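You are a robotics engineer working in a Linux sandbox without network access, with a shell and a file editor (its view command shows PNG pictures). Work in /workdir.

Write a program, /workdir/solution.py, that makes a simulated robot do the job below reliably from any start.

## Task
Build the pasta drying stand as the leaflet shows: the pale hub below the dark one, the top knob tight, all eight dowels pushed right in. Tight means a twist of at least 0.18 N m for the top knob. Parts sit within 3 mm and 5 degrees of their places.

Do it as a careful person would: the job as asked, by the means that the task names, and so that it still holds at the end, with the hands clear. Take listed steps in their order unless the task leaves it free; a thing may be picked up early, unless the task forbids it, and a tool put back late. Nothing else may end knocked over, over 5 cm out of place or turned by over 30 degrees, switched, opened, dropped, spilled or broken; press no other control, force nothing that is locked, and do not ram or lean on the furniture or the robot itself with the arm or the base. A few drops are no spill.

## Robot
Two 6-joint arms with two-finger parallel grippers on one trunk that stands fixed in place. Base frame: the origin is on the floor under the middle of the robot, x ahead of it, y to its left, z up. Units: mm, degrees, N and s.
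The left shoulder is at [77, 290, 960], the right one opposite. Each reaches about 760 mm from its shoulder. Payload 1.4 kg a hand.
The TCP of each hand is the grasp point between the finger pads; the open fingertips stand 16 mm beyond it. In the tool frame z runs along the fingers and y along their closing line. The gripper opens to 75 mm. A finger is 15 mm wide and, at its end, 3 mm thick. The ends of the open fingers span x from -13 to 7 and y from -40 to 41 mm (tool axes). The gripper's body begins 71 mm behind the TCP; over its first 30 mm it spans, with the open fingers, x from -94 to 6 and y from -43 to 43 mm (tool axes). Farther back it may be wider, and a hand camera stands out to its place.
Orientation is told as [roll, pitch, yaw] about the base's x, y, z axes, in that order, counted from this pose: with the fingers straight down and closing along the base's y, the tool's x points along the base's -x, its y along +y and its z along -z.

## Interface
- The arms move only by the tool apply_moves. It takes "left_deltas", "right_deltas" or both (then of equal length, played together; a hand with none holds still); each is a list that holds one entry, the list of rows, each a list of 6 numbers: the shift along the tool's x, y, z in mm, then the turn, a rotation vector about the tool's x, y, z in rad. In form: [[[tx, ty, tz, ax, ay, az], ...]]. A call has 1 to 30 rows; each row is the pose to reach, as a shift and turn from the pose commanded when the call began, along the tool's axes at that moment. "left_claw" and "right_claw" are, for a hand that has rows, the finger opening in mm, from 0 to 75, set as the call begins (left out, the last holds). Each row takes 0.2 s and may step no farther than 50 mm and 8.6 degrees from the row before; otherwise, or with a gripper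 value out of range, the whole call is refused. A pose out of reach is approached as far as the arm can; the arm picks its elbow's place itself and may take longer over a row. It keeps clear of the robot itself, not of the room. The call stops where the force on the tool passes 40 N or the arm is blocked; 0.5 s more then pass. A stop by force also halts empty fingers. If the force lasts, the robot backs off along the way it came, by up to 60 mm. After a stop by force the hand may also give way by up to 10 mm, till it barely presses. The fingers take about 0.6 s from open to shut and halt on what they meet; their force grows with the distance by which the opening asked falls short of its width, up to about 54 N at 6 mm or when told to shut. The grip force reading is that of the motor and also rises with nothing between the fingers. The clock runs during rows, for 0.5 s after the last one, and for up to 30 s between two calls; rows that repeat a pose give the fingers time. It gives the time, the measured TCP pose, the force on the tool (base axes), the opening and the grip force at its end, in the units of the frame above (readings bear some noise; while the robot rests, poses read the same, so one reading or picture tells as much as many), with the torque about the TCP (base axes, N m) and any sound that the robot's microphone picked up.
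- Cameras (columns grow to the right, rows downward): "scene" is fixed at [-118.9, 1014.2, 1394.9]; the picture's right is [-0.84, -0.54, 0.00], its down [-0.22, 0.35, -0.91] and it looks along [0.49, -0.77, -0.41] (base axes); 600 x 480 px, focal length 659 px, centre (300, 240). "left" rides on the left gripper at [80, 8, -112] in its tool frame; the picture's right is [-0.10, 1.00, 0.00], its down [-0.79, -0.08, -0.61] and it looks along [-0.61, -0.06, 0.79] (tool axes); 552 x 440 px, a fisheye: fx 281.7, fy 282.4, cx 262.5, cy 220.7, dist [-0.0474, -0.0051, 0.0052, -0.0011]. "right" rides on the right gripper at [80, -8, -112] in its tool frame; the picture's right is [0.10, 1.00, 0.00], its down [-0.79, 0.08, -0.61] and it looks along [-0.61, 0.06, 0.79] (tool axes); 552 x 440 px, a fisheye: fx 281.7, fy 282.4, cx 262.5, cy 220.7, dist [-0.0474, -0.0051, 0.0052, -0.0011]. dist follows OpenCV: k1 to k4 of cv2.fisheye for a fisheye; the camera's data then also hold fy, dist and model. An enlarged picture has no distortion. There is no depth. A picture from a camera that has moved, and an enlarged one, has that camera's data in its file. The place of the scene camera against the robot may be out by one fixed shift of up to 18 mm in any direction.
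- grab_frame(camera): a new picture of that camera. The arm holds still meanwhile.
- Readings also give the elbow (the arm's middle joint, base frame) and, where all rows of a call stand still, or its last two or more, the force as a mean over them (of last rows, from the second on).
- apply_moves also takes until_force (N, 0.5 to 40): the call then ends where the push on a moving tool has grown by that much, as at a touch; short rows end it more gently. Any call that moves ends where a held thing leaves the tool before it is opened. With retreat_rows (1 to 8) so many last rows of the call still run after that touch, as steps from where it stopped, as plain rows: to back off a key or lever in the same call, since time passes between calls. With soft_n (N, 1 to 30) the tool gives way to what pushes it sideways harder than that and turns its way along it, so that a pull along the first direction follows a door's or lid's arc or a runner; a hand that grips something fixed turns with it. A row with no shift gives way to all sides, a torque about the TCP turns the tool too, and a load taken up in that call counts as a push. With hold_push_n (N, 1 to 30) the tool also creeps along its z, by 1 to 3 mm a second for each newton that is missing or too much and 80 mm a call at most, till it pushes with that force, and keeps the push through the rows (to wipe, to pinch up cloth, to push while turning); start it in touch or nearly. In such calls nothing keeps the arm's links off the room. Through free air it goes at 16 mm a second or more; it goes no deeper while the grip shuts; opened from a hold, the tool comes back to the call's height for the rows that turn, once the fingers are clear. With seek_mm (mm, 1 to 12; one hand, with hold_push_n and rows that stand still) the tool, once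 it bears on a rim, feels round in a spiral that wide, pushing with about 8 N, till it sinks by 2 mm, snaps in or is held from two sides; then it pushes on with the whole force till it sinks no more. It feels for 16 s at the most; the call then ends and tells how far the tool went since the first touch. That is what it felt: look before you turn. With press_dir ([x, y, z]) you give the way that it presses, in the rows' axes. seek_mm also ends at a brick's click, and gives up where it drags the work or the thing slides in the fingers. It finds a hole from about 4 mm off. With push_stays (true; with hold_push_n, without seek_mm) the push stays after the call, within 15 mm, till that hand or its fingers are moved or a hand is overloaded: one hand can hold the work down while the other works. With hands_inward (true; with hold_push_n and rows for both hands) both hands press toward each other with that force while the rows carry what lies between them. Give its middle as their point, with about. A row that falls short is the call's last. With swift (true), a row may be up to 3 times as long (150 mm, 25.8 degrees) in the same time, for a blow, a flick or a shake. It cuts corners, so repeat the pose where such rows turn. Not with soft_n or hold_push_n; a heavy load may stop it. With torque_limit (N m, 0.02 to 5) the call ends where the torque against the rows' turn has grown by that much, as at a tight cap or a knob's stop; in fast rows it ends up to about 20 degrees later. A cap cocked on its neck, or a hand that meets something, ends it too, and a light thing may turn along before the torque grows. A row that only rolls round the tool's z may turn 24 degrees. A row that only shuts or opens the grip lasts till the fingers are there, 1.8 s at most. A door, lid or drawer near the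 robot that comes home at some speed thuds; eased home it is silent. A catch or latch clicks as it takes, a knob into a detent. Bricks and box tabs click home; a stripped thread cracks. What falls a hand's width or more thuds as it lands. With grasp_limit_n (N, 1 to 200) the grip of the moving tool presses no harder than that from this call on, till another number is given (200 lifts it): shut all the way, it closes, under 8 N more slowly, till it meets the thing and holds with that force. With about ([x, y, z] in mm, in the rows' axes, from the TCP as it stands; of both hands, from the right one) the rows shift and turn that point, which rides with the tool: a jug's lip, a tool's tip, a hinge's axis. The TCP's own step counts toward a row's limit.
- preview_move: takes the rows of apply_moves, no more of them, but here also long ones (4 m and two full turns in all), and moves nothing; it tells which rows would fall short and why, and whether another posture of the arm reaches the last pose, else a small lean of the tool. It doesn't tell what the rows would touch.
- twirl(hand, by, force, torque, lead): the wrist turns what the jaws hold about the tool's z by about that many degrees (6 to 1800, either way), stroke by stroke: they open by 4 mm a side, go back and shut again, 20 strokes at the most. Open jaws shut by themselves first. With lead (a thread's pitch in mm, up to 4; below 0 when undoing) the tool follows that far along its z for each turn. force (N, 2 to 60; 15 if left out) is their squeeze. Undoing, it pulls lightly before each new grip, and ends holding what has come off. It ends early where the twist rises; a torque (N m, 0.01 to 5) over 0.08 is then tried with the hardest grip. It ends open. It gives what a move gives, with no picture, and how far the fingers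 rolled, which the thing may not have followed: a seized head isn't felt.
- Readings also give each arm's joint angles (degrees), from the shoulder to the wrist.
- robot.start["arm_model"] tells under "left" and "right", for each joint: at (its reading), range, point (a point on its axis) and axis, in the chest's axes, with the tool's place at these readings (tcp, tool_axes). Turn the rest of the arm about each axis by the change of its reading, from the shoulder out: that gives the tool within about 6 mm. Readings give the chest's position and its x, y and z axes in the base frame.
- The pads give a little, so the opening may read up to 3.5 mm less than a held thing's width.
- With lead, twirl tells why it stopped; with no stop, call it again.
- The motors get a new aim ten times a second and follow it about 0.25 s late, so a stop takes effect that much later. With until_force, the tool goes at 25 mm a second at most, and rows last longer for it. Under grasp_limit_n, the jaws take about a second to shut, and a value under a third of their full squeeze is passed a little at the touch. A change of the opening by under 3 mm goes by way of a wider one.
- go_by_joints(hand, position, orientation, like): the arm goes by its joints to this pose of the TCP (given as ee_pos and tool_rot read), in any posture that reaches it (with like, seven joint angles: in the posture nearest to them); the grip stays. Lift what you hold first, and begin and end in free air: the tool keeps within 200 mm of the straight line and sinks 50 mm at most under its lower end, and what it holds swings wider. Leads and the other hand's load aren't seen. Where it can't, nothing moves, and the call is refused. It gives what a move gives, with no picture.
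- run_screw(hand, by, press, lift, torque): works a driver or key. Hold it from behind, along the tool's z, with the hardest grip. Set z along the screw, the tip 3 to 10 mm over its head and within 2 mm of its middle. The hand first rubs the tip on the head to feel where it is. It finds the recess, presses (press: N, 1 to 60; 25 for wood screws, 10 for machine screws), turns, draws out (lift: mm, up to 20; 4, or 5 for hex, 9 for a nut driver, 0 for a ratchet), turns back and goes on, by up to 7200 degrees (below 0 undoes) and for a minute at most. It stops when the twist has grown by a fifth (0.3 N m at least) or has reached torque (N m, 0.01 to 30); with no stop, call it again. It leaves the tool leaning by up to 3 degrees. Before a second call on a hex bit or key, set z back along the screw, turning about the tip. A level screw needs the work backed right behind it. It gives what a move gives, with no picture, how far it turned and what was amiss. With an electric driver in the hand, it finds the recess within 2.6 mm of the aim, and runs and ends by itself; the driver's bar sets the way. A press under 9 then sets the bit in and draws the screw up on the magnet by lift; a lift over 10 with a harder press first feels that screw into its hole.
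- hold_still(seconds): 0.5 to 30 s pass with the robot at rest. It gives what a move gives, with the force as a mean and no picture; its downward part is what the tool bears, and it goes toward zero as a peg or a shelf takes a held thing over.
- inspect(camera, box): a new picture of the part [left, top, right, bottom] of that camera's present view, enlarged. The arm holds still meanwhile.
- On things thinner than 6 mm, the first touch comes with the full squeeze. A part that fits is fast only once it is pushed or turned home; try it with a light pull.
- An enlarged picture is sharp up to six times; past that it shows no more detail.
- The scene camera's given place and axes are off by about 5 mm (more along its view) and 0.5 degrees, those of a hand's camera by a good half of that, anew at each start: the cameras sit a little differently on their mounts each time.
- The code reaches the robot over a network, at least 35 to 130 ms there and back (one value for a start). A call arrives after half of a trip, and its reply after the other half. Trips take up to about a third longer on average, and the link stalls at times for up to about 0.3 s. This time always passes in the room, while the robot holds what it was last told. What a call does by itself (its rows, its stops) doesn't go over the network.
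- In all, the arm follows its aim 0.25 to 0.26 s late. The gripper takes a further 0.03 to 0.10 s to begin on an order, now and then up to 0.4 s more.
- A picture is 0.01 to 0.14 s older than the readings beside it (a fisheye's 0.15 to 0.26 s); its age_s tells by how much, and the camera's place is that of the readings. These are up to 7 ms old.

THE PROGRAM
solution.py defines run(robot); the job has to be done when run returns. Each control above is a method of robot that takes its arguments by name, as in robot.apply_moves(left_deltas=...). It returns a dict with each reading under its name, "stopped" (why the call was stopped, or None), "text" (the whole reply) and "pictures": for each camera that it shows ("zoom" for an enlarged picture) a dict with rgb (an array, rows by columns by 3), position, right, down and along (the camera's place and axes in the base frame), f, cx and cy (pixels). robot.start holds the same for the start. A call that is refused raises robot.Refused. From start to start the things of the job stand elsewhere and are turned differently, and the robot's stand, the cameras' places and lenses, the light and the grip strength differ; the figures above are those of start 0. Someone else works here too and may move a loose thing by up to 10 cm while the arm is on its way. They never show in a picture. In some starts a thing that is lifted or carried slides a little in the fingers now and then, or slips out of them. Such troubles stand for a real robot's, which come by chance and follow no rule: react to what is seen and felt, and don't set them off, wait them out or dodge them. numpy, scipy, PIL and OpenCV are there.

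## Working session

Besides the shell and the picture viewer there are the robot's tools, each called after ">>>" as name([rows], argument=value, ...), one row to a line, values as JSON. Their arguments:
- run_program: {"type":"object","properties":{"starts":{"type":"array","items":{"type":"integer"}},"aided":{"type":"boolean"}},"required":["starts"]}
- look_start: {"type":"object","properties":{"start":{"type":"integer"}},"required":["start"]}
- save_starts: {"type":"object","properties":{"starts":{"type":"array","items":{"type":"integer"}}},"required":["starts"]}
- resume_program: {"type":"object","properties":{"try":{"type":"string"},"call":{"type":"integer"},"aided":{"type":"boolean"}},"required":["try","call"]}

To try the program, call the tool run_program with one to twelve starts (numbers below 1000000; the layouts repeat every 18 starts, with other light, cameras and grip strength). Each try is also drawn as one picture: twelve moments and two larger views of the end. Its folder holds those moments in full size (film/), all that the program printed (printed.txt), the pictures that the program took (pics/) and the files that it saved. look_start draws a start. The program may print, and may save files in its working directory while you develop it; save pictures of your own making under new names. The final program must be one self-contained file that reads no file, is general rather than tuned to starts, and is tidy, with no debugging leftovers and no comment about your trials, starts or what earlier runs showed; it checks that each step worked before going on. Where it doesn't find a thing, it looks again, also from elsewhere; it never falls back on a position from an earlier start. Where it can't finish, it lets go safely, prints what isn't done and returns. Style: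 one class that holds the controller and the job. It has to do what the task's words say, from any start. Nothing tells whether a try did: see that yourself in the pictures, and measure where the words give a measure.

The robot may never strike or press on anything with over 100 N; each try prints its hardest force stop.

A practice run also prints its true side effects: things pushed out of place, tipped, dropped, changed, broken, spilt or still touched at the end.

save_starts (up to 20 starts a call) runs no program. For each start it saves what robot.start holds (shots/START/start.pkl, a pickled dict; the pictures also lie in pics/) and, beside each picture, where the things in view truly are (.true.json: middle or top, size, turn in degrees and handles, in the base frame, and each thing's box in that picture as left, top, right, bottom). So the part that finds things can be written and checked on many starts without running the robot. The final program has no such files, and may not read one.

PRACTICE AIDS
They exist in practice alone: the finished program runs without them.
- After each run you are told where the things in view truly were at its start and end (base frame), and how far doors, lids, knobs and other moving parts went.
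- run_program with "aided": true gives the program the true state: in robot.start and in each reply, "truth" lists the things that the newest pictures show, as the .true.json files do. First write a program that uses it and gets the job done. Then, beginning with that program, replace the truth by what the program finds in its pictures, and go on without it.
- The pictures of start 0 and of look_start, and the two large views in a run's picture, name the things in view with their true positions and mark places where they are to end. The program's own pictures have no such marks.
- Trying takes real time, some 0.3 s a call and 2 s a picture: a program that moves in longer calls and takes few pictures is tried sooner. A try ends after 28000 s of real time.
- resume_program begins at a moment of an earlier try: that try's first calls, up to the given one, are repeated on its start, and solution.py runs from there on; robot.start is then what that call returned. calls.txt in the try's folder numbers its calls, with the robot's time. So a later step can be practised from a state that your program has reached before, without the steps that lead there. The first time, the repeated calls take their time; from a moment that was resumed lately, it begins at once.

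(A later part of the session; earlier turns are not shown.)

```bash
cd /workdir; cat src/a_space.py src/b_shapes.py
```

```text
"""Builds the pasta drying stand of the leaflet with two arms and their hand cameras.

Units are mm, degrees and N. Poses are 4 x 4 matrices; most helpers also take stacks of them.
"""
import itertools

import cv2
import numpy as np
from scipy.linalg import block_diag
from scipy.sparse.csgraph import dijkstra
from scipy.spatial import ConvexHull
from scipy.spatial.distance import cdist
from scipy.spatial.transform import Rotation

TABLE = 740.0
EYE = np.eye(4)


# ---------------------------------------------------------------- poses

def pose(rotation, position):
    m = np.zeros(np.broadcast_shapes(np.shape(rotation)[:-2], np.shape(position)[:-1]) + (4, 4))
    m[..., :3, :3], m[..., :3, 3], m[..., 3, 3] = rotation, position, 1.0
    return m


def shift(x=0.0, y=0.0, z=0.0):
    return pose(EYE[:3, :3], np.stack(np.broadcast_arrays(x, y, z), -1))


def rot(axis, degrees):
    c, s = np.cos(np.radians(degrees)), np.sin(np.radians(degrees))
    i, j = ((1, 2), (2, 0), (0, 1))["xyz".index(axis)]
    m = np.tile(EYE, np.shape(c) + (1, 1))
    m[..., i, i], m[..., j, j], m[..., i, j], m[..., j, i] = c, c, -s, s
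    return m


def inv(m):
    back = m[..., :3, :3].swapaxes(-1, -2)
    return pose(back, -(back @ m[..., :3, 3:])[..., 0])


def carry(m, points):
    return np.asarray(points, float) @ m[..., :3, :3].swapaxes(-1, -2) + (
        m[..., None, :3, 3] if np.ndim(points) > 1 else m[..., :3, 3])


def twist(m):
    """A pose as a shift and a rotation vector (rad)."""
    turns = Rotation.from_matrix(m[..., :3, :3].reshape(-1, 3, 3)).as_rotvec()
    return np.concatenate([m[..., :3, 3], turns.reshape(m.shape[:-2] + (3,))], -1)


def untwist(v):
    turns = Rotation.from_rotvec(v[..., 3:].reshape(-1, 3)).as_matrix()
    return pose(turns.reshape(v.shape[:-1] + (3, 3)), v[..., :3])


def adjoint(m):
    r, (x, y, z) = m[:3, :3], m[:3, 3]
    a = np.zeros((6, 6))
    a[:3, :3], a[3:, 3:], a[:3, 3:] = r, r, np.array([[0, -z, y], [z, 0, -x], [-y, x, 0]]) @ r
    return a


def between(a, b, shares):
    """Poses on the straight way from a to b."""
    return a @ untwist(np.asarray(shares, float)[..., None] * twist(inv(a) @ b))


def apart(a, b):
    """The distance and the angle between two poses."""
    step = twist(inv(a) @ b)
    return np.linalg.norm(step[..., :3], axis=-1), np.degrees(np.linalg.norm(step[..., 3:], axis=-1))


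def angle(a, b):
    return np.degrees(np.arccos(np.clip(dot(unit(a), unit(b)), -1, 1)))


def unit(v):
    v = np.asarray(v, float)
    return v / np.maximum(np.linalg.norm(v, axis=-1, keepdims=True), 1e-12)


def dot(a, b):
    return (a * b).sum(-1)


def grid(*axes):
    """All combinations of the given values, as one flat array for each axis."""
    return [a.ravel() for a in np.meshgrid(*axes, indexing="ij")]


def spread(mm, degrees):
    """Standard deviations of a pose along and about its own axes."""
    return np.r_[np.broadcast_to(mm, 3), np.radians(np.broadcast_to(degrees, 3))]


# ---------------------------------------------------------------- arm kinematics

SIDE = {"left": -1.0, "right": 1.0}
DOWN = pose(np.diag([-1.0, 1.0, -1.0]), [0, 0, 0])
FLANGE = pose([[0, 0, 1], [0, 1, 0], [-1, 0, 0]], [166.3, 0, -44])
JOINT_LOW = np.array([-100.0, -60.0, 16.0, -88.0, 8.0, -118.0])
JOINT_HIGH = np.array([100.0, 118.0, 165.0, 88.0, 172.0, 118.0])


def pointing(yaw, tilt, roll=0.0):
    """A tool rolled about its fingers, then tilted from straight down toward the heading `yaw`."""
    return rot("z", yaw) @ rot("y", -np.asarray(tilt)) @ rot("z", roll) @ DOWN


def links(hand, q):
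    """The frames of the six joints and of the tool."""
    s, q = SIDE[hand], np.moveaxis(q, -1, 0)
    steps = (shift(60, -300 * s, 960) @ rot("z", s * q[0]), shift(20) @ rot("y", q[1]),
             shift(z=264) @ rot("y", q[2] - 90), shift(245, 0, 60) @ rot("y", q[3]),
             shift(74) @ rot("z", -s * (q[4] - 90)), rot("x", s * q[5]), FLANGE)
    return list(itertools.accumulate(steps, np.matmul))


def forward(hand, q):
    return links(hand, q)[-1]


def inverse(hand, tool):
    """The joint angles for a tool pose, NaN where it is out of reach."""
    s, flange = SIDE[hand], tool @ inv(FLANGE)
    x, y, z = np.moveaxis(flange[..., :3, 3] - [60, -300 * s, 960], -1, 0)
    heading = np.degrees(np.arctan2(y, x))
    r = rot("z", -heading) @ flange
    pitch, yaw = np.arctan2(-r[..., 2, 0], r[..., 0, 0]), np.arcsin(np.clip(r[..., 1, 0], -1, 1))
    roll = np.arctan2(-r[..., 1, 2], r[..., 1, 1])
    u, v = np.hypot(x, y) - 20 - 74 * np.cos(pitch), z + 74 * np.sin(pitch)
    upper, fore, span = 264.0, np.hypot(245, 60), np.hypot(u, v)
    span = np.where((span > 30) & (span < upper + fore - 0.01), span, np.nan)
    shoulder = np.arctan2(u, v) - np.arccos((upper ** 2 + span ** 2 - fore ** 2) / (2 * upper * span))
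    elbow = np.pi + np.arctan2(60, 245) - np.arccos((upper ** 2 + fore ** 2 - span ** 2) / (2 * upper * fore))
    return np.degrees(np.stack([s * np.radians(heading), shoulder, elbow, pitch - shoulder - elbow + np.pi / 2,
                                np.pi / 2 - s * yaw, s * roll], -1))


def leeway(q):
    """How many degrees the joints are from their nearest limit."""
    return np.nan_to_num(np.minimum(q - JOINT_LOW, JOINT_HIGH - q), nan=-99.0).min(-1)


def joint_axes(hand, frames):
    s = SIDE[hand]
    return np.stack([sign * f[..., :3, i] for f, i, sign in zip(frames, (2, 1, 1, 1, 2, 0), (s, 1, 1, 1, -s, s))], -2)


def joint_slopes(hand, q):
    """How the tool moves, in its own axes, for a degree of each joint."""
    frames = links(hand, q)
    axes, tool = joint_axes(hand, frames), frames[-1]
    arms = tool[:3, 3] - np.array([f[:3, 3] for f in frames[:6]])
    return np.radians(np.c_[np.cross(axes, arms) @ tool[:3, :3], axes @ tool[:3, :3]].T)


def joint_loads(hand, q):
    """The torque (N m) that the arm's weight puts on each joint."""
    frames = links(hand, q)
    axes, loads = joint_axes(hand, frames), np.zeros(np.shape(q))
    masses = ([0, 0, 132], 1.3), ([122, 0, 55], 1.0), ([55, 0, 40], 0.45), ([5, 0, 0], 0.4), ([70, 0, 0], 0.7)
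    for link, (centre, mass) in enumerate(masses, 1):
        for j in range(link + 1):
            arm = carry(frames[link], centre) - frames[j][..., :3, 3]
            loads[..., j] += dot(np.cross(arm, [0, 0, -9.81e-3 * mass]), axes[..., j, :])
    return loads
from a_space import *


# ---------------------------------------------------------------- colours

TABLE_RGB = np.array([78.6, 95.0, 111.0])
# Hue (degrees, in the plane of log red/green and log blue/green) and the saturation from which a colour counts.
COLOURS = {"wood": (-58, 0.13), "dark": (-42, 0.10), "green": (-151, 0.2), "red": (-6, 0.4), "blue": (140, 0.36),
           "white": (0, -1), "steel": (0, -1), "hand": (0, -1), "table": (140, 0.06)}
HUES = np.array(list(COLOURS.values()), np.float32)
INDEX = {name: i for i, name in enumerate(COLOURS)}


def likeness(rgb, colour):
    """How well pixels match a colour (its INDEX), from 0 to 1."""
    green = rgb[..., 1] + 3
    a, b = np.log((rgb[..., 0] + 3) / green), np.log((rgb[..., 2] + 3) / green)
    hue, least = np.radians(HUES[colour, 0]), HUES[colour, 1]
    along, across = a * np.cos(hue) + b * np.sin(hue), b * np.cos(hue) - a * np.sin(hue)
    off = np.square(across / (0.08 + 0.35 * np.abs(along)))
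    tinted = np.clip((along - least) / 0.1, 0, 1) * np.exp(-np.minimum(off * off, 30))
    bright = np.clip((green - 70) / 40, 0, 1)
    shade = np.where(colour == INDEX["hand"], 1 - bright, bright)
    return np.where(least > 0, tinted, np.exp(-np.minimum(np.square((a * a + b * b) / 0.15 ** 2), 30)) * shade)


# ---------------------------------------------------------------- shapes

def polygon(radius, sides, phase=0.0):
    a = np.radians(phase + 360.0 / sides * np.arange(sides))
    return radius * np.c_[np.cos(a), np.sin(a)]


def rectangle(width, height):
    return np.array([[1, 1], [-1, 1], [-1, -1], [1, -1]]) * [width / 2, height / 2]


class Shape:
    """A part as points along its rounded edges (for the cameras), convex solids and a filling of balls."""
    CORNER, RIM, FLANK = range(3)

    def __init__(self, colour, step=2.0):
        self.colour, self.step = colour, step
        self.rows, self.solids, self.corners, self.balls = np.zeros((0, 15)), [], [], np.zeros((0, 4))

    def paint(self, colour):
        self.colour = colour
        return self

    def fill(self, radius, x=0.0, y=0.0, z=0.0):
        centres = np.transpose(grid(x, y, z))
        self.balls = np.vstack([self.balls, np.c_[centres, np.full(len(centres), radius)]])
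        return self

    def add(self, at, centre, tangent, n1, n2, radius, kind):
        vectors = [np.broadcast_to(v, centre.shape) @ at[:3, :3].T for v in (tangent, n1, n2)]
        extra = np.tile([radius, kind, INDEX[self.colour]], (len(centre), 1))
        self.rows = np.vstack([self.rows, np.hstack([carry(at, centre), *vectors, extra])])

    def line(self, at, a, b, n1, n2, radius, kind):
        a, b, n1, n2 = (np.asarray(v, float) for v in (a, b, n1, n2))
        length = np.linalg.norm(b - a)
        along = np.linspace(1.2 / length, 1 - 1.2 / length, max(int(length / self.step), 4))[:, None]
        inset = radius * (n1 + n2) / (1 + n1 @ n2) if kind == self.CORNER else 0
        self.add(at, a + along * (b - a) - inset, unit(b - a), n1, n2, radius, kind)

    def hull(self, points, inset=0.0):
        planes = np.unique(ConvexHull(points).equations.round(4), axis=0)
        self.solids.append(np.c_[planes[:, :3], -planes[:, 3] - inset])
        self.corners.append(np.asarray(points, float))
        return self

    def solid(self, outline, z0, z1, at=EYE, inset=0.0):
        return self.hull(carry(at, np.vstack([np.c_[outline, np.full(len(outline), z)] for z in (z0, z1)])), inset)

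    def prism(self, outline, z0, z1, bevel=0.5, at=EYE, convex=True):
        outline = np.asarray(outline, float)
        d = unit(np.roll(outline, -1, 0) - outline)
        for i, (a, b) in enumerate(zip(outline, np.roll(outline, -1, 0))):
            n, before = [d[i, 1], -d[i, 0], 0], [d[i - 1, 1], -d[i - 1, 0], 0]
            self.line(at, [*a, z0], [*b, z0], n, [0, 0, -1], bevel, self.CORNER)
            self.line(at, [*a, z1], [*b, z1], n, [0, 0, 1], bevel, self.CORNER)
            self.line(at, [*a, z0], [*a, z1], n, before, bevel, self.CORNER)
        return self.solid(outline, z0, z1, at, 0.3 * bevel) if convex else self

    def circle(self, radius):
        ring = polygon(1.0, max(int(6.3 * radius / self.step), 28))
        return np.c_[ring, np.zeros(len(ring))], np.c_[-ring[:, 1], ring[:, 0], np.zeros(len(ring))]

    def cylinder(self, radius, z0, z1, bevels=(0.4, 0.4)):
        out, tangent = self.circle(radius)
        for z, up, bevel in ((z0, -1, bevels[0]), (z1, 1, bevels[1])):
            self.add(EYE, out * (radius - bevel) + [0, 0, z - up * bevel], tangent, out, [0, 0, up], bevel, self.CORNER)
        ends = [0, 0, z0 + bevels[0]], [0, 0, z1 - bevels[1]]
        for a, b in (ends, ends[::-1]):
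            self.line(EYE, a, b, [0, 0, 0], [0, 0, 0], radius, self.FLANK)
        return self.solid(polygon(radius, 12), z0 + bevels[0] / 3, z1 - bevels[1] / 3)

    def round_hole(self, radius, at):
        out, tangent = self.circle(radius)
        self.add(at, out * radius, tangent, [0, 0, 1], -out, 0.0, self.RIM)
        return self

    def square_hole(self, width, at):
        corners = np.c_[rectangle(width, width), np.zeros(4)]
        for a, b in zip(corners, np.roll(corners, -1, 0)):
            self.line(at, a, b, [0, 0, 1], -unit(a + b), 0.0, self.RIM)
        return self

    def bore(self, width, height):
        return self.square_hole(width, shift(z=height / 2)).square_hole(width, rot("x", 180) @ shift(z=height / 2))

    def outline(self, eye):
        """The edge points that face an eye: places, tangents, the way out of the material, colours and kinds.

        The kind is 0 on the outline, 1 on a crease between two faces in sight and 2 on a hole's rim."""
        centre, tangent, n1, n2 = (self.rows[:, i:i + 3] for i in (0, 3, 6, 9))
        radius, kind = self.rows[:, 12], self.rows[:, 13]
        ray = eye - centre
        across = ray - dot(ray, tangent)[:, None] * tangent
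        side = unit(np.cross(tangent, ray))
        a, b = dot(unit(ray), n1), dot(unit(ray), n2)
        corner, rim, flank = (kind == k for k in (self.CORNER, self.RIM, self.FLANK))
        side *= np.where(dot(side, np.where(rim[:, None], n2, n1 + n2)) < 0, -1, 1)[:, None]
        crease = corner & (a > 0) & (b > 0)
        near = (radius / np.maximum(np.linalg.norm(across, axis=1), radius + 1e-6))[:, None]
        out = np.where(crease[:, None], unit(n1 + n2), side * np.sqrt(1 - near ** 2) + unit(across) * near)
        keep = flank | rim & (a > 0.15) | corner & (np.maximum(a, b) > 0) & ~(
            crease & ((radius > 1.6) | (np.minimum(a, b) < 0.08)))
        points = centre + radius[:, None] * out
        return points[keep], tangent[keep], side[keep], self.rows[keep, 14].astype(int), (crease + 2 * rim)[keep]

    def hides(self, points, eye, margin=-0.1):
        """Which of the points lie behind the solids, grown by a margin, as seen from an eye."""
        hidden = np.zeros(len(points), bool)
        for planes in self.solids:
            start = points @ planes[:, :3].T - planes[:, 3] - margin
            end = planes[:, :3] @ eye - planes[:, 3] - margin
            if (end < 0).all() or ((end > 0) & (start.min(0) > 0)).any():
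                continue
            cut = start / np.where(np.abs(start - end) < 1e-9, 1e-9, start - end)
            enter = np.where(start > 0, np.where(end > 0, 2.0, cut), 0.0).max(1)
            leave = np.where((start <= 0) & (end > 0), cut, 1.0).min(1)
            hidden |= enter < leave
        return hidden

    def distance(self, points):
        """A lower bound for the points' distance from the solids."""
        return np.min([(points @ planes[:, :3].T - planes[:, 3]).max(-1) for planes in self.solids], 0)


def bar(notch_up):
    at = rot("x", 90 if notch_up else -90)
    shape = Shape("wood").prism([[-130, -15], [130, -15], [130, 15], [22.35, 15], [22.35, 0], [-22.35, 0],
                                 [-22.35, 15], [-130, 15]], -22, 22, 0.5, at, convex=False)
    for x, y, width, height in ((0, -7.5, 260, 15), (76.2, 0, 107.6, 30), (-76.2, 0, 107.6, 30)):
        shape.solid(rectangle(width, height) + [x, y], -22, 22, at)
    return shape.square_hole(18.65, shift(z=0 if notch_up else 15)).fill(15, np.linspace(-118, 118, 13), (-10, 10))


def hub(colour, phase):
    shape = Shape(colour, 1.5).prism(polygon(28 / np.cos(np.pi / 8), 8, 22.5), -14, 14, 0.4).bore(14.5, 28)
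    for k in range(4):
        shape.round_hole(5.32, rot("z", phase + 90 * k) @ shift(28) @ rot("y", 90))
    return shape.fill(14, (-12, 12), (-12, 12))


def finger(side):
    """Sections of a finger: place along the tool, back edge, inner and outer face."""
    sections = ((16, -2.95, 0, 3.45), (-11.23, -29.2, 1.17, 8.16), (-40, -54, 3.05, 20.1), (-55, -94, 3, 25),
                (-66, -94, 3, 25))
    rings = [np.array([[6.4, side * inner, z], [6.4, side * outer, z], [back, side * outer, z], [back, side * inner, z]])
             for z, back, inner, outer in sections]
    shape = Shape("hand", 1.5)
    for k, (a, b) in enumerate(zip(rings, rings[1:])):
        shape.hull(np.vstack([a, b]))
        normals = [unit(np.cross(b[j] - a[j], a[(j + 1) % 4] - a[j])) * side for j in range(4)]
        for j in (0, 1, 3) if k < 2 else ():
            shape.line(EYE, a[j], b[j], normals[j], normals[j - 1], 0.3, Shape.CORNER)
        if k == 0:
            shape.line(EYE, a[0] - [0, side * 0.7, 0], a[1] + [0, side * 0.7, 0], normals[0], [0, 0, 1], 0.3,
                       Shape.CORNER)
    for radius, x, y, z in ((2, (-1, 4.5), 1.8, 14), (2.7, (-11, -4, 3.7), 3, 4), (3.6, (-25, -12, 3), 4.6, -11),
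                            (6, (-35, -17, 0), 8, -25), (9, (-45, -24, -3), 11.5, -40),
                            (11, (-83, -57, -31, -5), 14, -59)):
        shape.fill(radius, x, side * y, z)
    return shape


SHAPES = {
    "foot": bar(True).round_hole(4.3, shift(105, 0, 15)),
    "cross": bar(False),
    "post": Shape("wood").prism(rectangle(18, 18), -28.5, 0, 0.8).prism(rectangle(26, 26), 0, 160, 1.7)
    .prism(rectangle(14, 14), 160, 265).paint("steel").cylinder(2.8, 265, 279.5)
    .fill(9, z=-19.5).fill(13, z=np.linspace(13, 147, 8)).fill(7, z=np.linspace(170, 272, 9)),
    "rod": Shape("wood").cylinder(4, -70, 30).paint("blue").cylinder(8, 30, 70, (1.5, 4))
    .fill(4, z=np.linspace(-66, 26, 9)).fill(8, z=(38, 50, 62)),
    "block": Shape("wood").prism(rectangle(50, 50), -15, 15).round_hole(4.75, shift(z=15)),
    "pale": hub("wood", 45),
    "dark": hub("dark", 0),
    "spacer": Shape("green", 1.5).cylinder(15.78, -20, 20).bore(14.5, 40).fill(15.8, z=(-4, 4)),
    "disc": Shape("white", 1.5).cylinder(23, -5, 5).bore(14.5, 10).fill(5, (-14, 0, 14), (-14, 0, 14)),
    "knob": Shape("red", 1.5).cylinder(12, 0, 17, (1, 0.1)).cylinder(16.9, 17, 31, (0.5, 5)).fill(15.5, z=15.5),
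    "dowel": Shape("wood").cylinder(5, -80, 80, (1.4, 1.4)).fill(5, z=np.linspace(-75, 75, 13)),
    "trunk": Shape("hand").solid(rectangle(400, 880), 0, 862, shift(-40)).solid(polygon(68, 10), 0, 1020, shift(60, 300))
    .solid(polygon(68, 10), 0, 1020, shift(60, -300)),
    "finger+": finger(1),
    "finger-": finger(-1),
    "palm": Shape("hand").solid(rectangle(95, 94), -85, -63, shift(-42)).solid(polygon(29, 10), -195, -80, shift(-44))
    .solid(rectangle(30, 30), -135, -108, shift(88))
    .fill(12, (-78, -44, -6), (-36, 0, 36), -76).fill(31, -44, 0, (-105, -140, -175))
    .fill(19, 83, 0, -120).fill(12, (0, 25, 50), 0, -130),
}
```

```bash
cd /workdir; cat src/c_vision.py
```

```text
from b_shapes import *


# ---------------------------------------------------------------- what is known of the scene

SEARCH_ORDER = ["knob", "spacer", "disc", "dark", "post", "foot", "cross", "pale", "block", "rod", "dowel", "finger+",
                "finger-"]


class Body:
    """A frame that rides on its parent."""

    def __init__(self, name, local=EYE, parent=None):
        self.name, self.shape, self.local, self.parent, self.slot = name, SHAPES.get(name), local, parent, None

    @property
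    def world(self):
        return self.local if self.parent is None else self.parent.world @ self.local

    def chain(self):
        return [self] + (self.parent.chain() if self.parent else [])

    def slopes(self):
        return np.eye(6)

    def nudge(self, step):
        self.local = self.local @ untwist(step)


class Arm(Body):
    """The frame of a tool: where the motors say it is, put right by what the cameras have taught."""
    # Joint offsets, give under load, passing play, place of the arm's foot, place of the tool.
    DOUBT = np.r_[0.5, 0.6, 0.5, 2.4, 1.8, 3.5, 0.1, 0.1, 0.15, 0.4, 0.4, 0.4, [0.13] * 6, spread(2.0, 0.15), spread(0.6, 0.25)]
    PLAY = slice(12, 18)

    def __init__(self, hand):
        super().__init__(hand)
        self.errors, self.joints, self.reading, self.command = np.zeros(len(self.DOUBT)), None, EYE, EYE
        self.camera, self.held, self.gains, self.balanced = Body("camera", parent=self), None, np.ones(3), False
        self.fingers = [Body(name, parent=self) for name in ("finger+", "finger-")]
        self.parts = self.fingers + [Body("palm", parent=self)]
        self.root, self.in_step, self.drag = shift(60, -300 * SIDE[hand], 900), False, np.ones((2, 6))
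        self.rest = inverse(hand, shift(270, -380 * SIDE[hand], 990) @ pointing(0, 10))

    def first_doubt(self):
        """The readings are set up to give the tool's place, though not its turn, in the middle of the workspace."""
        q, mixing = inverse(self.name, self.root @ shift(320) @ DOWN), np.eye(len(self.DOUBT))
        drift = DOWN[:3, :3] @ joint_slopes(self.name, q)[:3]
        mixing[18:21, :12] = -np.hstack([drift, drift * joint_loads(self.name, q)])
        return mixing * self.DOUBT

    def true_pose(self, q):
        offset, give, play, foot, tool = self.errors.reshape(5, 6)
        fading = np.exp(-np.abs(q - self.joints).max(-1, keepdims=True) / 25)
        bent = forward(self.name, q + offset + give * joint_loads(self.name, q) + play * fading)
        return self.root @ untwist(foot) @ inv(self.root) @ bent @ untwist(tool)

    def joints_for(self, tool):
        """The motors' angles that truly bring the tool to a pose."""
        q = inverse(self.name, tool)
        q = np.where(np.isnan(q), inverse(self.name, tool @ inv(self.local) @ self.reading), q)
        for _ in range(3):
            q = inverse(self.name, tool @ inv(self.true_pose(q)) @ forward(self.name, q))
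        return q

    def slopes(self):
        joints = joint_slopes(self.name, self.joints)
        return np.hstack([joints, joints * joint_loads(self.name, self.joints), joints,
                          adjoint(inv(self.local) @ self.root), np.eye(6)])

    def nudge(self, step):
        self.errors = self.errors + step
        self.local = self.true_pose(self.joints) @ inv(forward(self.name, self.joints)) @ self.reading


class Belief:
    """A Kalman filter over the arms' errors and the poses of cameras and things."""

    def __init__(self):
        self.members, self.cov = [], np.zeros((0, 0))

    def enlist(self, body, doubt):
        body.slot = slice(len(self.cov), len(self.cov) + len(doubt))
        self.members.append(body)
        self.cov = block_diag(self.cov, doubt @ doubt.T if np.ndim(doubt) > 1 else np.diag(np.square(doubt)))
        return body

    def save(self):
        return self.cov.copy(), [(body, dict(vars(body))) for body in self.members]

    def load(self, saved):
        self.cov, self.members = saved[0].copy(), [body for body, _ in saved[1]]
        for body, fields in saved[1]:
            vars(body).update(fields)

    def slopes(self, body, seen_from=None):
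        """How a body moves in its own axes, against the room or another body, with each entry of the state."""
        slopes, back = np.zeros((6, len(self.cov))), inv(body.world)
        for frames, sign in ((body.chain(), 1), (seen_from.chain() if seen_from else [], -1)):
            for frame in frames:
                if frame.slot:
                    slopes[:, frame.slot] += sign * adjoint(back @ frame.world) @ frame.slopes()
        return slopes

    def doubt(self, body, seen_from=None, at=EYE):
        """Standard deviations (mm and degrees) of a frame on a body."""
        slopes = adjoint(inv(at)) @ self.slopes(body, seen_from)
        return np.sqrt(np.abs(np.diag(slopes @ self.cov @ slopes.T))) / spread(1, 1)

    def loosen(self, body, doubt, at=EYE):
        slopes = adjoint(at) * doubt
        self.cov[body.slot, body.slot] += slopes @ slopes.T

    def reset(self, body, parent, local, doubt):
        body.parent, body.local = parent, local
        self.cov[body.slot], self.cov[:, body.slot] = 0.0, 0.0
        self.loosen(body, doubt)

    def hang(self, body, parent):
        """Lets a body ride on another one from now on."""
        change = np.eye(len(self.cov))
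        change[body.slot] = self.slopes(body, parent)
        self.cov = change @ self.cov @ change.T
        body.parent, body.local = parent, inv(parent.world) @ body.world if parent else body.world

    def unsettle(self, arm, degrees):
        play = np.arange(len(self.cov))[arm.slot][Arm.PLAY]
        self.cov[play, play] += np.square(degrees)

    def follow(self, arm, reading, joints):
        """Takes in a new reading of an arm; the farther it went, the less is known of its play."""
        moved = 99.0 if arm.joints is None else np.abs(joints - arm.joints).max()
        fading, play = np.exp(-moved / 25), np.arange(len(self.cov))[arm.slot][Arm.PLAY]
        self.cov[play] *= fading
        self.cov[:, play] *= fading
        self.unsettle(arm, np.hypot(np.sqrt(1 - fading ** 2) * Arm.DOUBT[Arm.PLAY], min(moved / 0.3, 1) * 0.07))
        step = np.zeros(len(arm.errors))
        step[Arm.PLAY] = (fading - 1) * arm.errors[Arm.PLAY]
        arm.reading, arm.joints = reading, joints
        arm.nudge(step)

    def nudge(self, step):
        for body in self.members:
            if step[body.slot].any():
                body.nudge(step[body.slot])

    def tell(self, body, parent, local, doubt):
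        """Takes in that a body stands at a pose against another one."""
        slopes = self.slopes(body, parent)
        off = twist(inv(body.world) @ (parent.world if parent else EYE) @ local)
        gain = np.linalg.solve(slopes @ self.cov @ slopes.T + np.diag(np.square(doubt)), slopes @ self.cov).T
        self.nudge(gain @ off)
        self.cov = self.cov - gain @ slopes @ self.cov

    def align(self, pairs, blockers):
        """Searches each view for its body's patch of colour in turn; each find narrows the search for the next."""
        cov = self.cov
        for view, body in sorted(pairs, key=lambda pair: SEARCH_ORDER.index(pair[1].name)):
            points, _, side, colour, kind = view.edges(body, blockers, 150)
            points, side, colour = points[kind == 0], side[kind == 0], colour[kind == 0]
            if len(points) < 10:
                continue
            middle = points.mean(0)
            to_middle = adjoint(inv(view.camera.world @ shift(*middle)) @ body.world)[:3]
            slopes = view.slopes(middle[None])[0] @ to_middle @ self.slopes(body, view.camera)
            expected = slopes @ cov @ slopes.T
            if found := view.best_shift(points, side, colour, expected):
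                gain = cov @ slopes.T @ np.linalg.inv(expected + found[1])
                self.nudge(gain @ found[0])
                cov = cov - gain @ slopes @ cov

    def fit(self, pairs, blockers, reaches):
        """Moves the belief until the edges of the bodies lie on those in their views. Gives the Sightings."""
        total, sightings, gain = np.zeros(len(self.cov)), [], None
        for reach in reaches:
            sightings = [s for view, body in pairs if (s := Sighting(view, body, blockers, reach)).count > 5]
            if not sightings:
                return []
            slopes = np.vstack([self.slopes(s.body, s.view.camera) for s in sightings])
            prior = slopes @ self.cov @ slopes.T + block_diag(*[s.slack() for s in sightings])
            now = moved = slopes @ total
            for width in (4, 3, 2, 2, 2):
                normal, pull = zip(*(s.equations(m, width) for s, m in zip(sightings, (moved - now).reshape(-1, 6))))
                normal = block_diag(*normal)
                gain = np.linalg.inv(np.eye(len(prior)) + normal @ prior)
                force = gain @ (np.concatenate(pull) + normal @ now)
                moved = prior @ force
            step = self.cov @ slopes.T @ force - total
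            self.nudge(step)
            total += step
        cross = self.cov @ slopes.T
        self.cov = self.cov - cross @ gain @ normal @ cross.T
        self.cov = (self.cov + self.cov.T) / 2
        return sightings


class Sighting:
    """How far the edges in one view lie from where a body's edges are expected."""

    def __init__(self, view, body, blockers, reach):
        self.view, self.body, self.edges = view, body, view.edges(body, blockers)
        points, self.kind, self.count = self.edges[0], self.edges[4], len(self.edges[0])
        if self.count > 5:
            self.offset, self.weight, normal, self.scale = view.measure(self.edges, reach)
            self.slopes = np.c_[normal, np.cross(points, normal)] @ adjoint(inv(view.camera.world) @ body.world)
            self.noise = np.hypot(np.hypot(0.12, 0.35 / self.scale), reach / 8)

    def equations(self, moved, width):
        self.left = self.offset - self.slopes @ moved
        weight = self.weight / (1 + (self.left / (width * self.noise)) ** 2) ** 2 / (12 * self.noise ** 2)
        return (self.slopes.T * weight) @ self.slopes, (self.slopes.T * weight) @ self.offset

    def slack(self):
        """What lens and shape leave open however many edge points are measured."""
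        middle = inv(self.body.world) @ self.view.camera.world @ shift(*self.edges[0].mean(0))
        slopes = adjoint(middle) * spread(np.hypot(0.05, 0.15 / np.median(self.scale)), 0.06)
        return slopes @ slopes.T

    def met(self):
        return (np.abs(self.left) < np.hypot(0.35, 0.8 / self.scale)) & (self.weight > 0.1)

    def share(self, kind=0):
        return self.met()[self.kind == kind].sum() / max((self.kind == kind).sum(), 1)

    def weakest(self):
        """The share of the outline that is met on its least met side."""
        outline = self.kind == 0
        normal, met = self.slopes[outline, :3], self.met()[outline]
        ray = unit(carry(inv(self.body.world) @ self.view.camera.world, [0, 0, 0]))
        normal = unit(normal - dot(normal, ray)[:, None] * ray)
        slack = np.eye(3) * 0.7 + np.outer(ray, ray) * len(normal)
        return np.linalg.eigvals(np.linalg.solve(normal.T @ normal + slack, normal[met].T @ normal[met] + slack)).real.min()


# ---------------------------------------------------------------- pictures

CELL = 3.0
MAP_X, MAP_Y = np.arange(130, 880, CELL), np.arange(-690, 690, CELL)


def camera_pose(picture):
    u, _, v = np.linalg.svd(np.c_[picture["right"], picture["down"], picture["along"]])
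    return pose(u @ v, picture["position"])


class View:
    """One picture, taken by the camera that the body `camera` stands for."""

    def __init__(self, picture, camera, gains=np.ones(3)):
        self.camera, self.picture = camera, picture
        self.focal = np.array([picture["f"], picture.get("fy", picture["f"])])
        self.centre = np.array([picture["cx"], picture["cy"]]) - 0.5
        self.dist = picture.get("dist") if picture.get("model") == "fisheye" else None
        self.levels = [cv2.GaussianBlur((picture["rgb"] * gains).astype(np.float32), (0, 0), 0.7)]
        self.size = np.array(picture["rgb"].shape[1::-1])

    def project(self, points):
        """Pixels of points given in the camera's axes."""
        if self.dist is None:
            return points[:, :2] / np.maximum(points[:, 2:], 1.0) * self.focal + self.centre
        r = np.maximum(np.hypot(points[:, 0], points[:, 1]), 1e-9)
        off_axis = np.arctan2(r, points[:, 2])
        bent = off_axis * np.polyval(np.r_[self.dist[::-1], 1], np.minimum(off_axis, 1.4) ** 2)
        return points[:, :2] * (bent / r)[:, None] * self.focal + self.centre

    def slopes(self, points):
        here = self.project(points)
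        return np.stack([self.project(points + 0.01 * e) - here for e in np.eye(3)], -1) / 0.01

    def pixels(self, world_points):
        return self.project(carry(inv(self.camera.world), world_points))

    def contains(self, pixels, border=2.0):
        inside = ((pixels > border) & (pixels < self.size - 1 - border)).all(-1)
        if self.dist is not None:
            inside &= np.linalg.norm((pixels - self.centre) / self.focal, axis=-1) < 0.98
        return inside

    def level(self, level):
        while len(self.levels) <= level:
            self.levels.append(cv2.pyrDown(self.levels[-1]))
        return self.levels[level]

    def sample(self, pixels, level=0):
        return cv2.remap(self.level(level), (pixels / 2 ** level).astype(np.float32), None, cv2.INTER_LINEAR,
                         borderMode=cv2.BORDER_REPLICATE)

    def from_above(self, height):
        """The picture laid out on the map of the table at a height, and where it has something to show."""
        pixels = self.pixels(np.transpose(grid(MAP_X, MAP_Y, height))).reshape(len(MAP_X), len(MAP_Y), 2)
        return self.sample(pixels), self.contains(pixels)

    def white_balance(self):
        """Gains that give the table its known colour, or None if too little of it shows."""
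        rgb, inside = self.from_above(TABLE)
        rgb = rgb[inside & (rgb[..., 2] > 1.1 * rgb[..., 0]) & (rgb[..., 2] > 45)]
        if len(rgb) < 500:
            return None
        return TABLE_RGB / np.median(rgb, 0)

    def edges(self, body, blockers, limit=500):
        """The body's edge points that the view should show, in the camera's axes."""
        to_camera = inv(self.camera.world) @ body.world
        eye = inv(to_camera)[:3, 3]
        points, tangent, side, colour, kind = body.shape.outline(eye)
        seen = carry(to_camera, points)
        sharp = np.linalg.norm(seen, axis=1) < self.focal[0] * (1.8 if body.name == "dowel" else 2.6)
        keep = np.flatnonzero((seen[:, 2] > 20) & sharp & self.contains(self.project(seen)))
        keep = keep[(np.arange(len(keep)) % (len(keep) // limit + 1) == 0) | (kind[keep] == 2)]
        lifted = points + unit(eye - points) * 0.6 + side * 0.15
        for other in [body] + [b for b in blockers if b is not body]:
            if len(keep):
                m = inv(other.world) @ body.world
                keep = keep[~other.shape.hides(carry(m, lifted[keep]), carry(m, eye))]
        turn = to_camera[:3, :3].T
        return seen[keep], tangent[keep] @ turn, side[keep] @ turn, colour[keep], kind[keep]

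    def measure(self, edges, reach):
        """Looks across each edge point for the edge in the picture, within about `reach` mm.

        Gives how far off it lies (mm), its weight, the direction of that offset and the pixels per mm."""
        points, tangent, side, colour, kind = edges
        here, slopes, crease = self.project(points), self.slopes(points), kind == 1
        along = unit(np.einsum("nij,nj->ni", slopes, tangent))
        across = np.c_[-along[:, 1], along[:, 0]]
        gradient = np.einsum("ni,nij->nj", across, slopes)
        flip = np.where(dot(gradient, side) < 0, -1, 1)[:, None]
        across, gradient = across * flip, gradient * flip
        scale = np.linalg.norm(gradient, axis=1)
        stride = max(np.median(scale) * reach / 9, 0.7)
        level = int(np.clip(np.log2(stride / 0.9), 0, 4))
        steps = np.arange(-14, 15) * stride
        line = here[:, None] + steps[:, None] * across[:, None]
        profile = sum(self.sample(line + along[:, None] * k * 1.5 * 2 ** level, level) for k in (-1, 0, 1)) / 3
        rise = np.linalg.norm(profile[:, 2:] - profile[:, :-2], axis=2)
        contrast = rise / (profile[:, 1:-1].mean(2) + 20)
        before, mid, after = rise[:, 1:-3], rise[:, 2:-2], rise[:, 3:-1]
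        peak = (mid >= before) & (mid > after) & self.contains(line[:, 3:-3])
        bend = np.minimum(before + after - 2 * mid, -1e-6)
        offset = (steps[3:-3] + stride * np.clip((before - after) / (2 * bend), -0.5, 0.5)) / scale[:, None]
        like = likeness(profile, colour[:, None])
        inner = np.maximum(like[:, :-6], like[:, 1:-5])
        inner = np.where(crease[:, None], inner * np.maximum(like[:, 6:], like[:, 5:-1]), inner)
        strength = np.sqrt(np.clip((contrast[:, 2:-2] - 0.03) / 0.2, 0, 1)) * inner * peak
        span = np.maximum(reach, 2.5 / scale)
        best = np.arange(len(points)), (strength * np.exp(-(offset / span[:, None]) ** 2 * 1.5)).argmax(1)
        return offset[best], strength[best] * np.where(crease, 0.5, 1), gradient / scale[:, None], scale

    def on_table(self, body, blockers):
        """The share of a body's outline that has the table behind it."""
        points, _, side, _, kind = self.edges(body, blockers)
        if not (kind == 0).any():
            return 0.0
        outside = self.project((points + side * (2 + points[:, 2:] / 150))[kind == 0])
        return np.mean(likeness(self.sample(outside[:, None]), INDEX["table"]) > 0.2)

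    def best_shift(self, points, side, colour, expected):
        """The shift in pixels, and its covariance, that lays an outline round its colours; None if none is needed or found."""
        here = self.project(points)
        outward = self.project(points + side) - here
        scale = np.median(np.linalg.norm(outward, axis=1))
        reach = 3.5 * np.sqrt(np.linalg.eigvalsh(expected).max())
        if reach < 3 * scale:
            return None
        level = int(np.clip(np.log2(min(reach / 14, 2.5 * scale)), 0, 4))
        picture, span = self.level(level), min(int(reach / 2 ** level) + 3, 90)
        score = np.zeros((2 * span + 1,) * 2, np.float32)
        for c in np.unique(colour):
            patch = cv2.copyMakeBorder(likeness(picture, c).astype(np.float32), *[span] * 4, cv2.BORDER_REPLICATE)
            for sign in (1, -1):
                at = np.rint(here / 2 ** level - sign * unit(outward) * max(1.5, 2 * scale / 2 ** level))[colour == c]
                for x, y in np.clip(at.astype(int), 0, np.array(picture.shape[1::-1]) - 1):
                    score += sign / len(points) * patch[y:y + 2 * span + 1, x:x + 2 * span + 1]
        shifts = np.transpose(grid(*[np.arange(-span, span + 1)] * 2))[:, ::-1] * 2.0 ** level
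        floor = np.eye(2) * (4 ** level + scale ** 2)
        odds = 25 * score.ravel() - 0.25 * dot(shifts @ np.linalg.inv(expected + floor), shifts)
        if odds.max() < 25 * 0.33:
            return None
        weights = np.exp(odds - odds.max())
        return np.average(shifts, 0, weights), 2 * np.cov(shifts.T, aweights=weights, bias=True) + floor

    def spot(self, shape, colour, rest, heights, yaws, skip, most=3):
        """Places on the table, best first, where a shape in its resting pose would explain a patch of its colour."""
        layers = [self.from_above(TABLE + height) for height in heights]
        patch = np.min([likeness(rgb, INDEX[colour]) * inside for rgb, inside in layers], 0).astype(np.float32)
        patch[skip] = 0
        if patch.sum() < 15:
            return []
        size = int(np.linalg.norm(carry(rest, np.vstack(shape.corners))[:, :2], axis=1).max() / CELL) + 5
        x, y, width, height = cv2.boundingRect((patch > 0.3).astype(np.uint8))
        patch = patch[y:y + height, x:x + width]
        if not patch.size:
            return []
        scores = []
        for yaw in yaws:
            inside = footprint(shape, rot("z", yaw) @ rest, (2 * size + 1,) * 2, [-size * CELL] * 2)
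            ring = cv2.dilate(inside, np.ones((7, 7))) - cv2.dilate(inside, np.ones((3, 3)))
            kernel = inside / inside.sum() - ring / ring.sum()
            scores.append(cv2.filter2D(patch, -1, kernel, borderType=cv2.BORDER_CONSTANT))
        best, turn, found = np.max(scores, 0), np.argmax(scores, 0), []
        while len(found) < most and best.max() > 0.45:
            i, j = np.unravel_index(best.argmax(), best.shape)
            found.append(shift(MAP_X[i + y], MAP_Y[j + x], TABLE) @ rot("z", yaws[turn[i, j]]) @ rest)
            taken = footprint(shape, found[-1], best.shape, [MAP_X[y], MAP_Y[x]])
            best[cv2.dilate(taken, np.ones((9, 9))) > 0] = 0
        return found


def footprint(shape, at, size=(len(MAP_X), len(MAP_Y)), origin=(MAP_X[0], MAP_Y[0])):
    """The cells of a map that a shape covers."""
    cells = np.zeros(size, np.float32)
    for corners in shape.corners:
        outline = (carry(at, corners)[:, :2] - origin)[:, ::-1] / CELL
        cv2.fillConvexPoly(cells, cv2.convexHull(np.rint(outline * 16).astype(np.int32)), 1.0, shift=4)
    return cells
```

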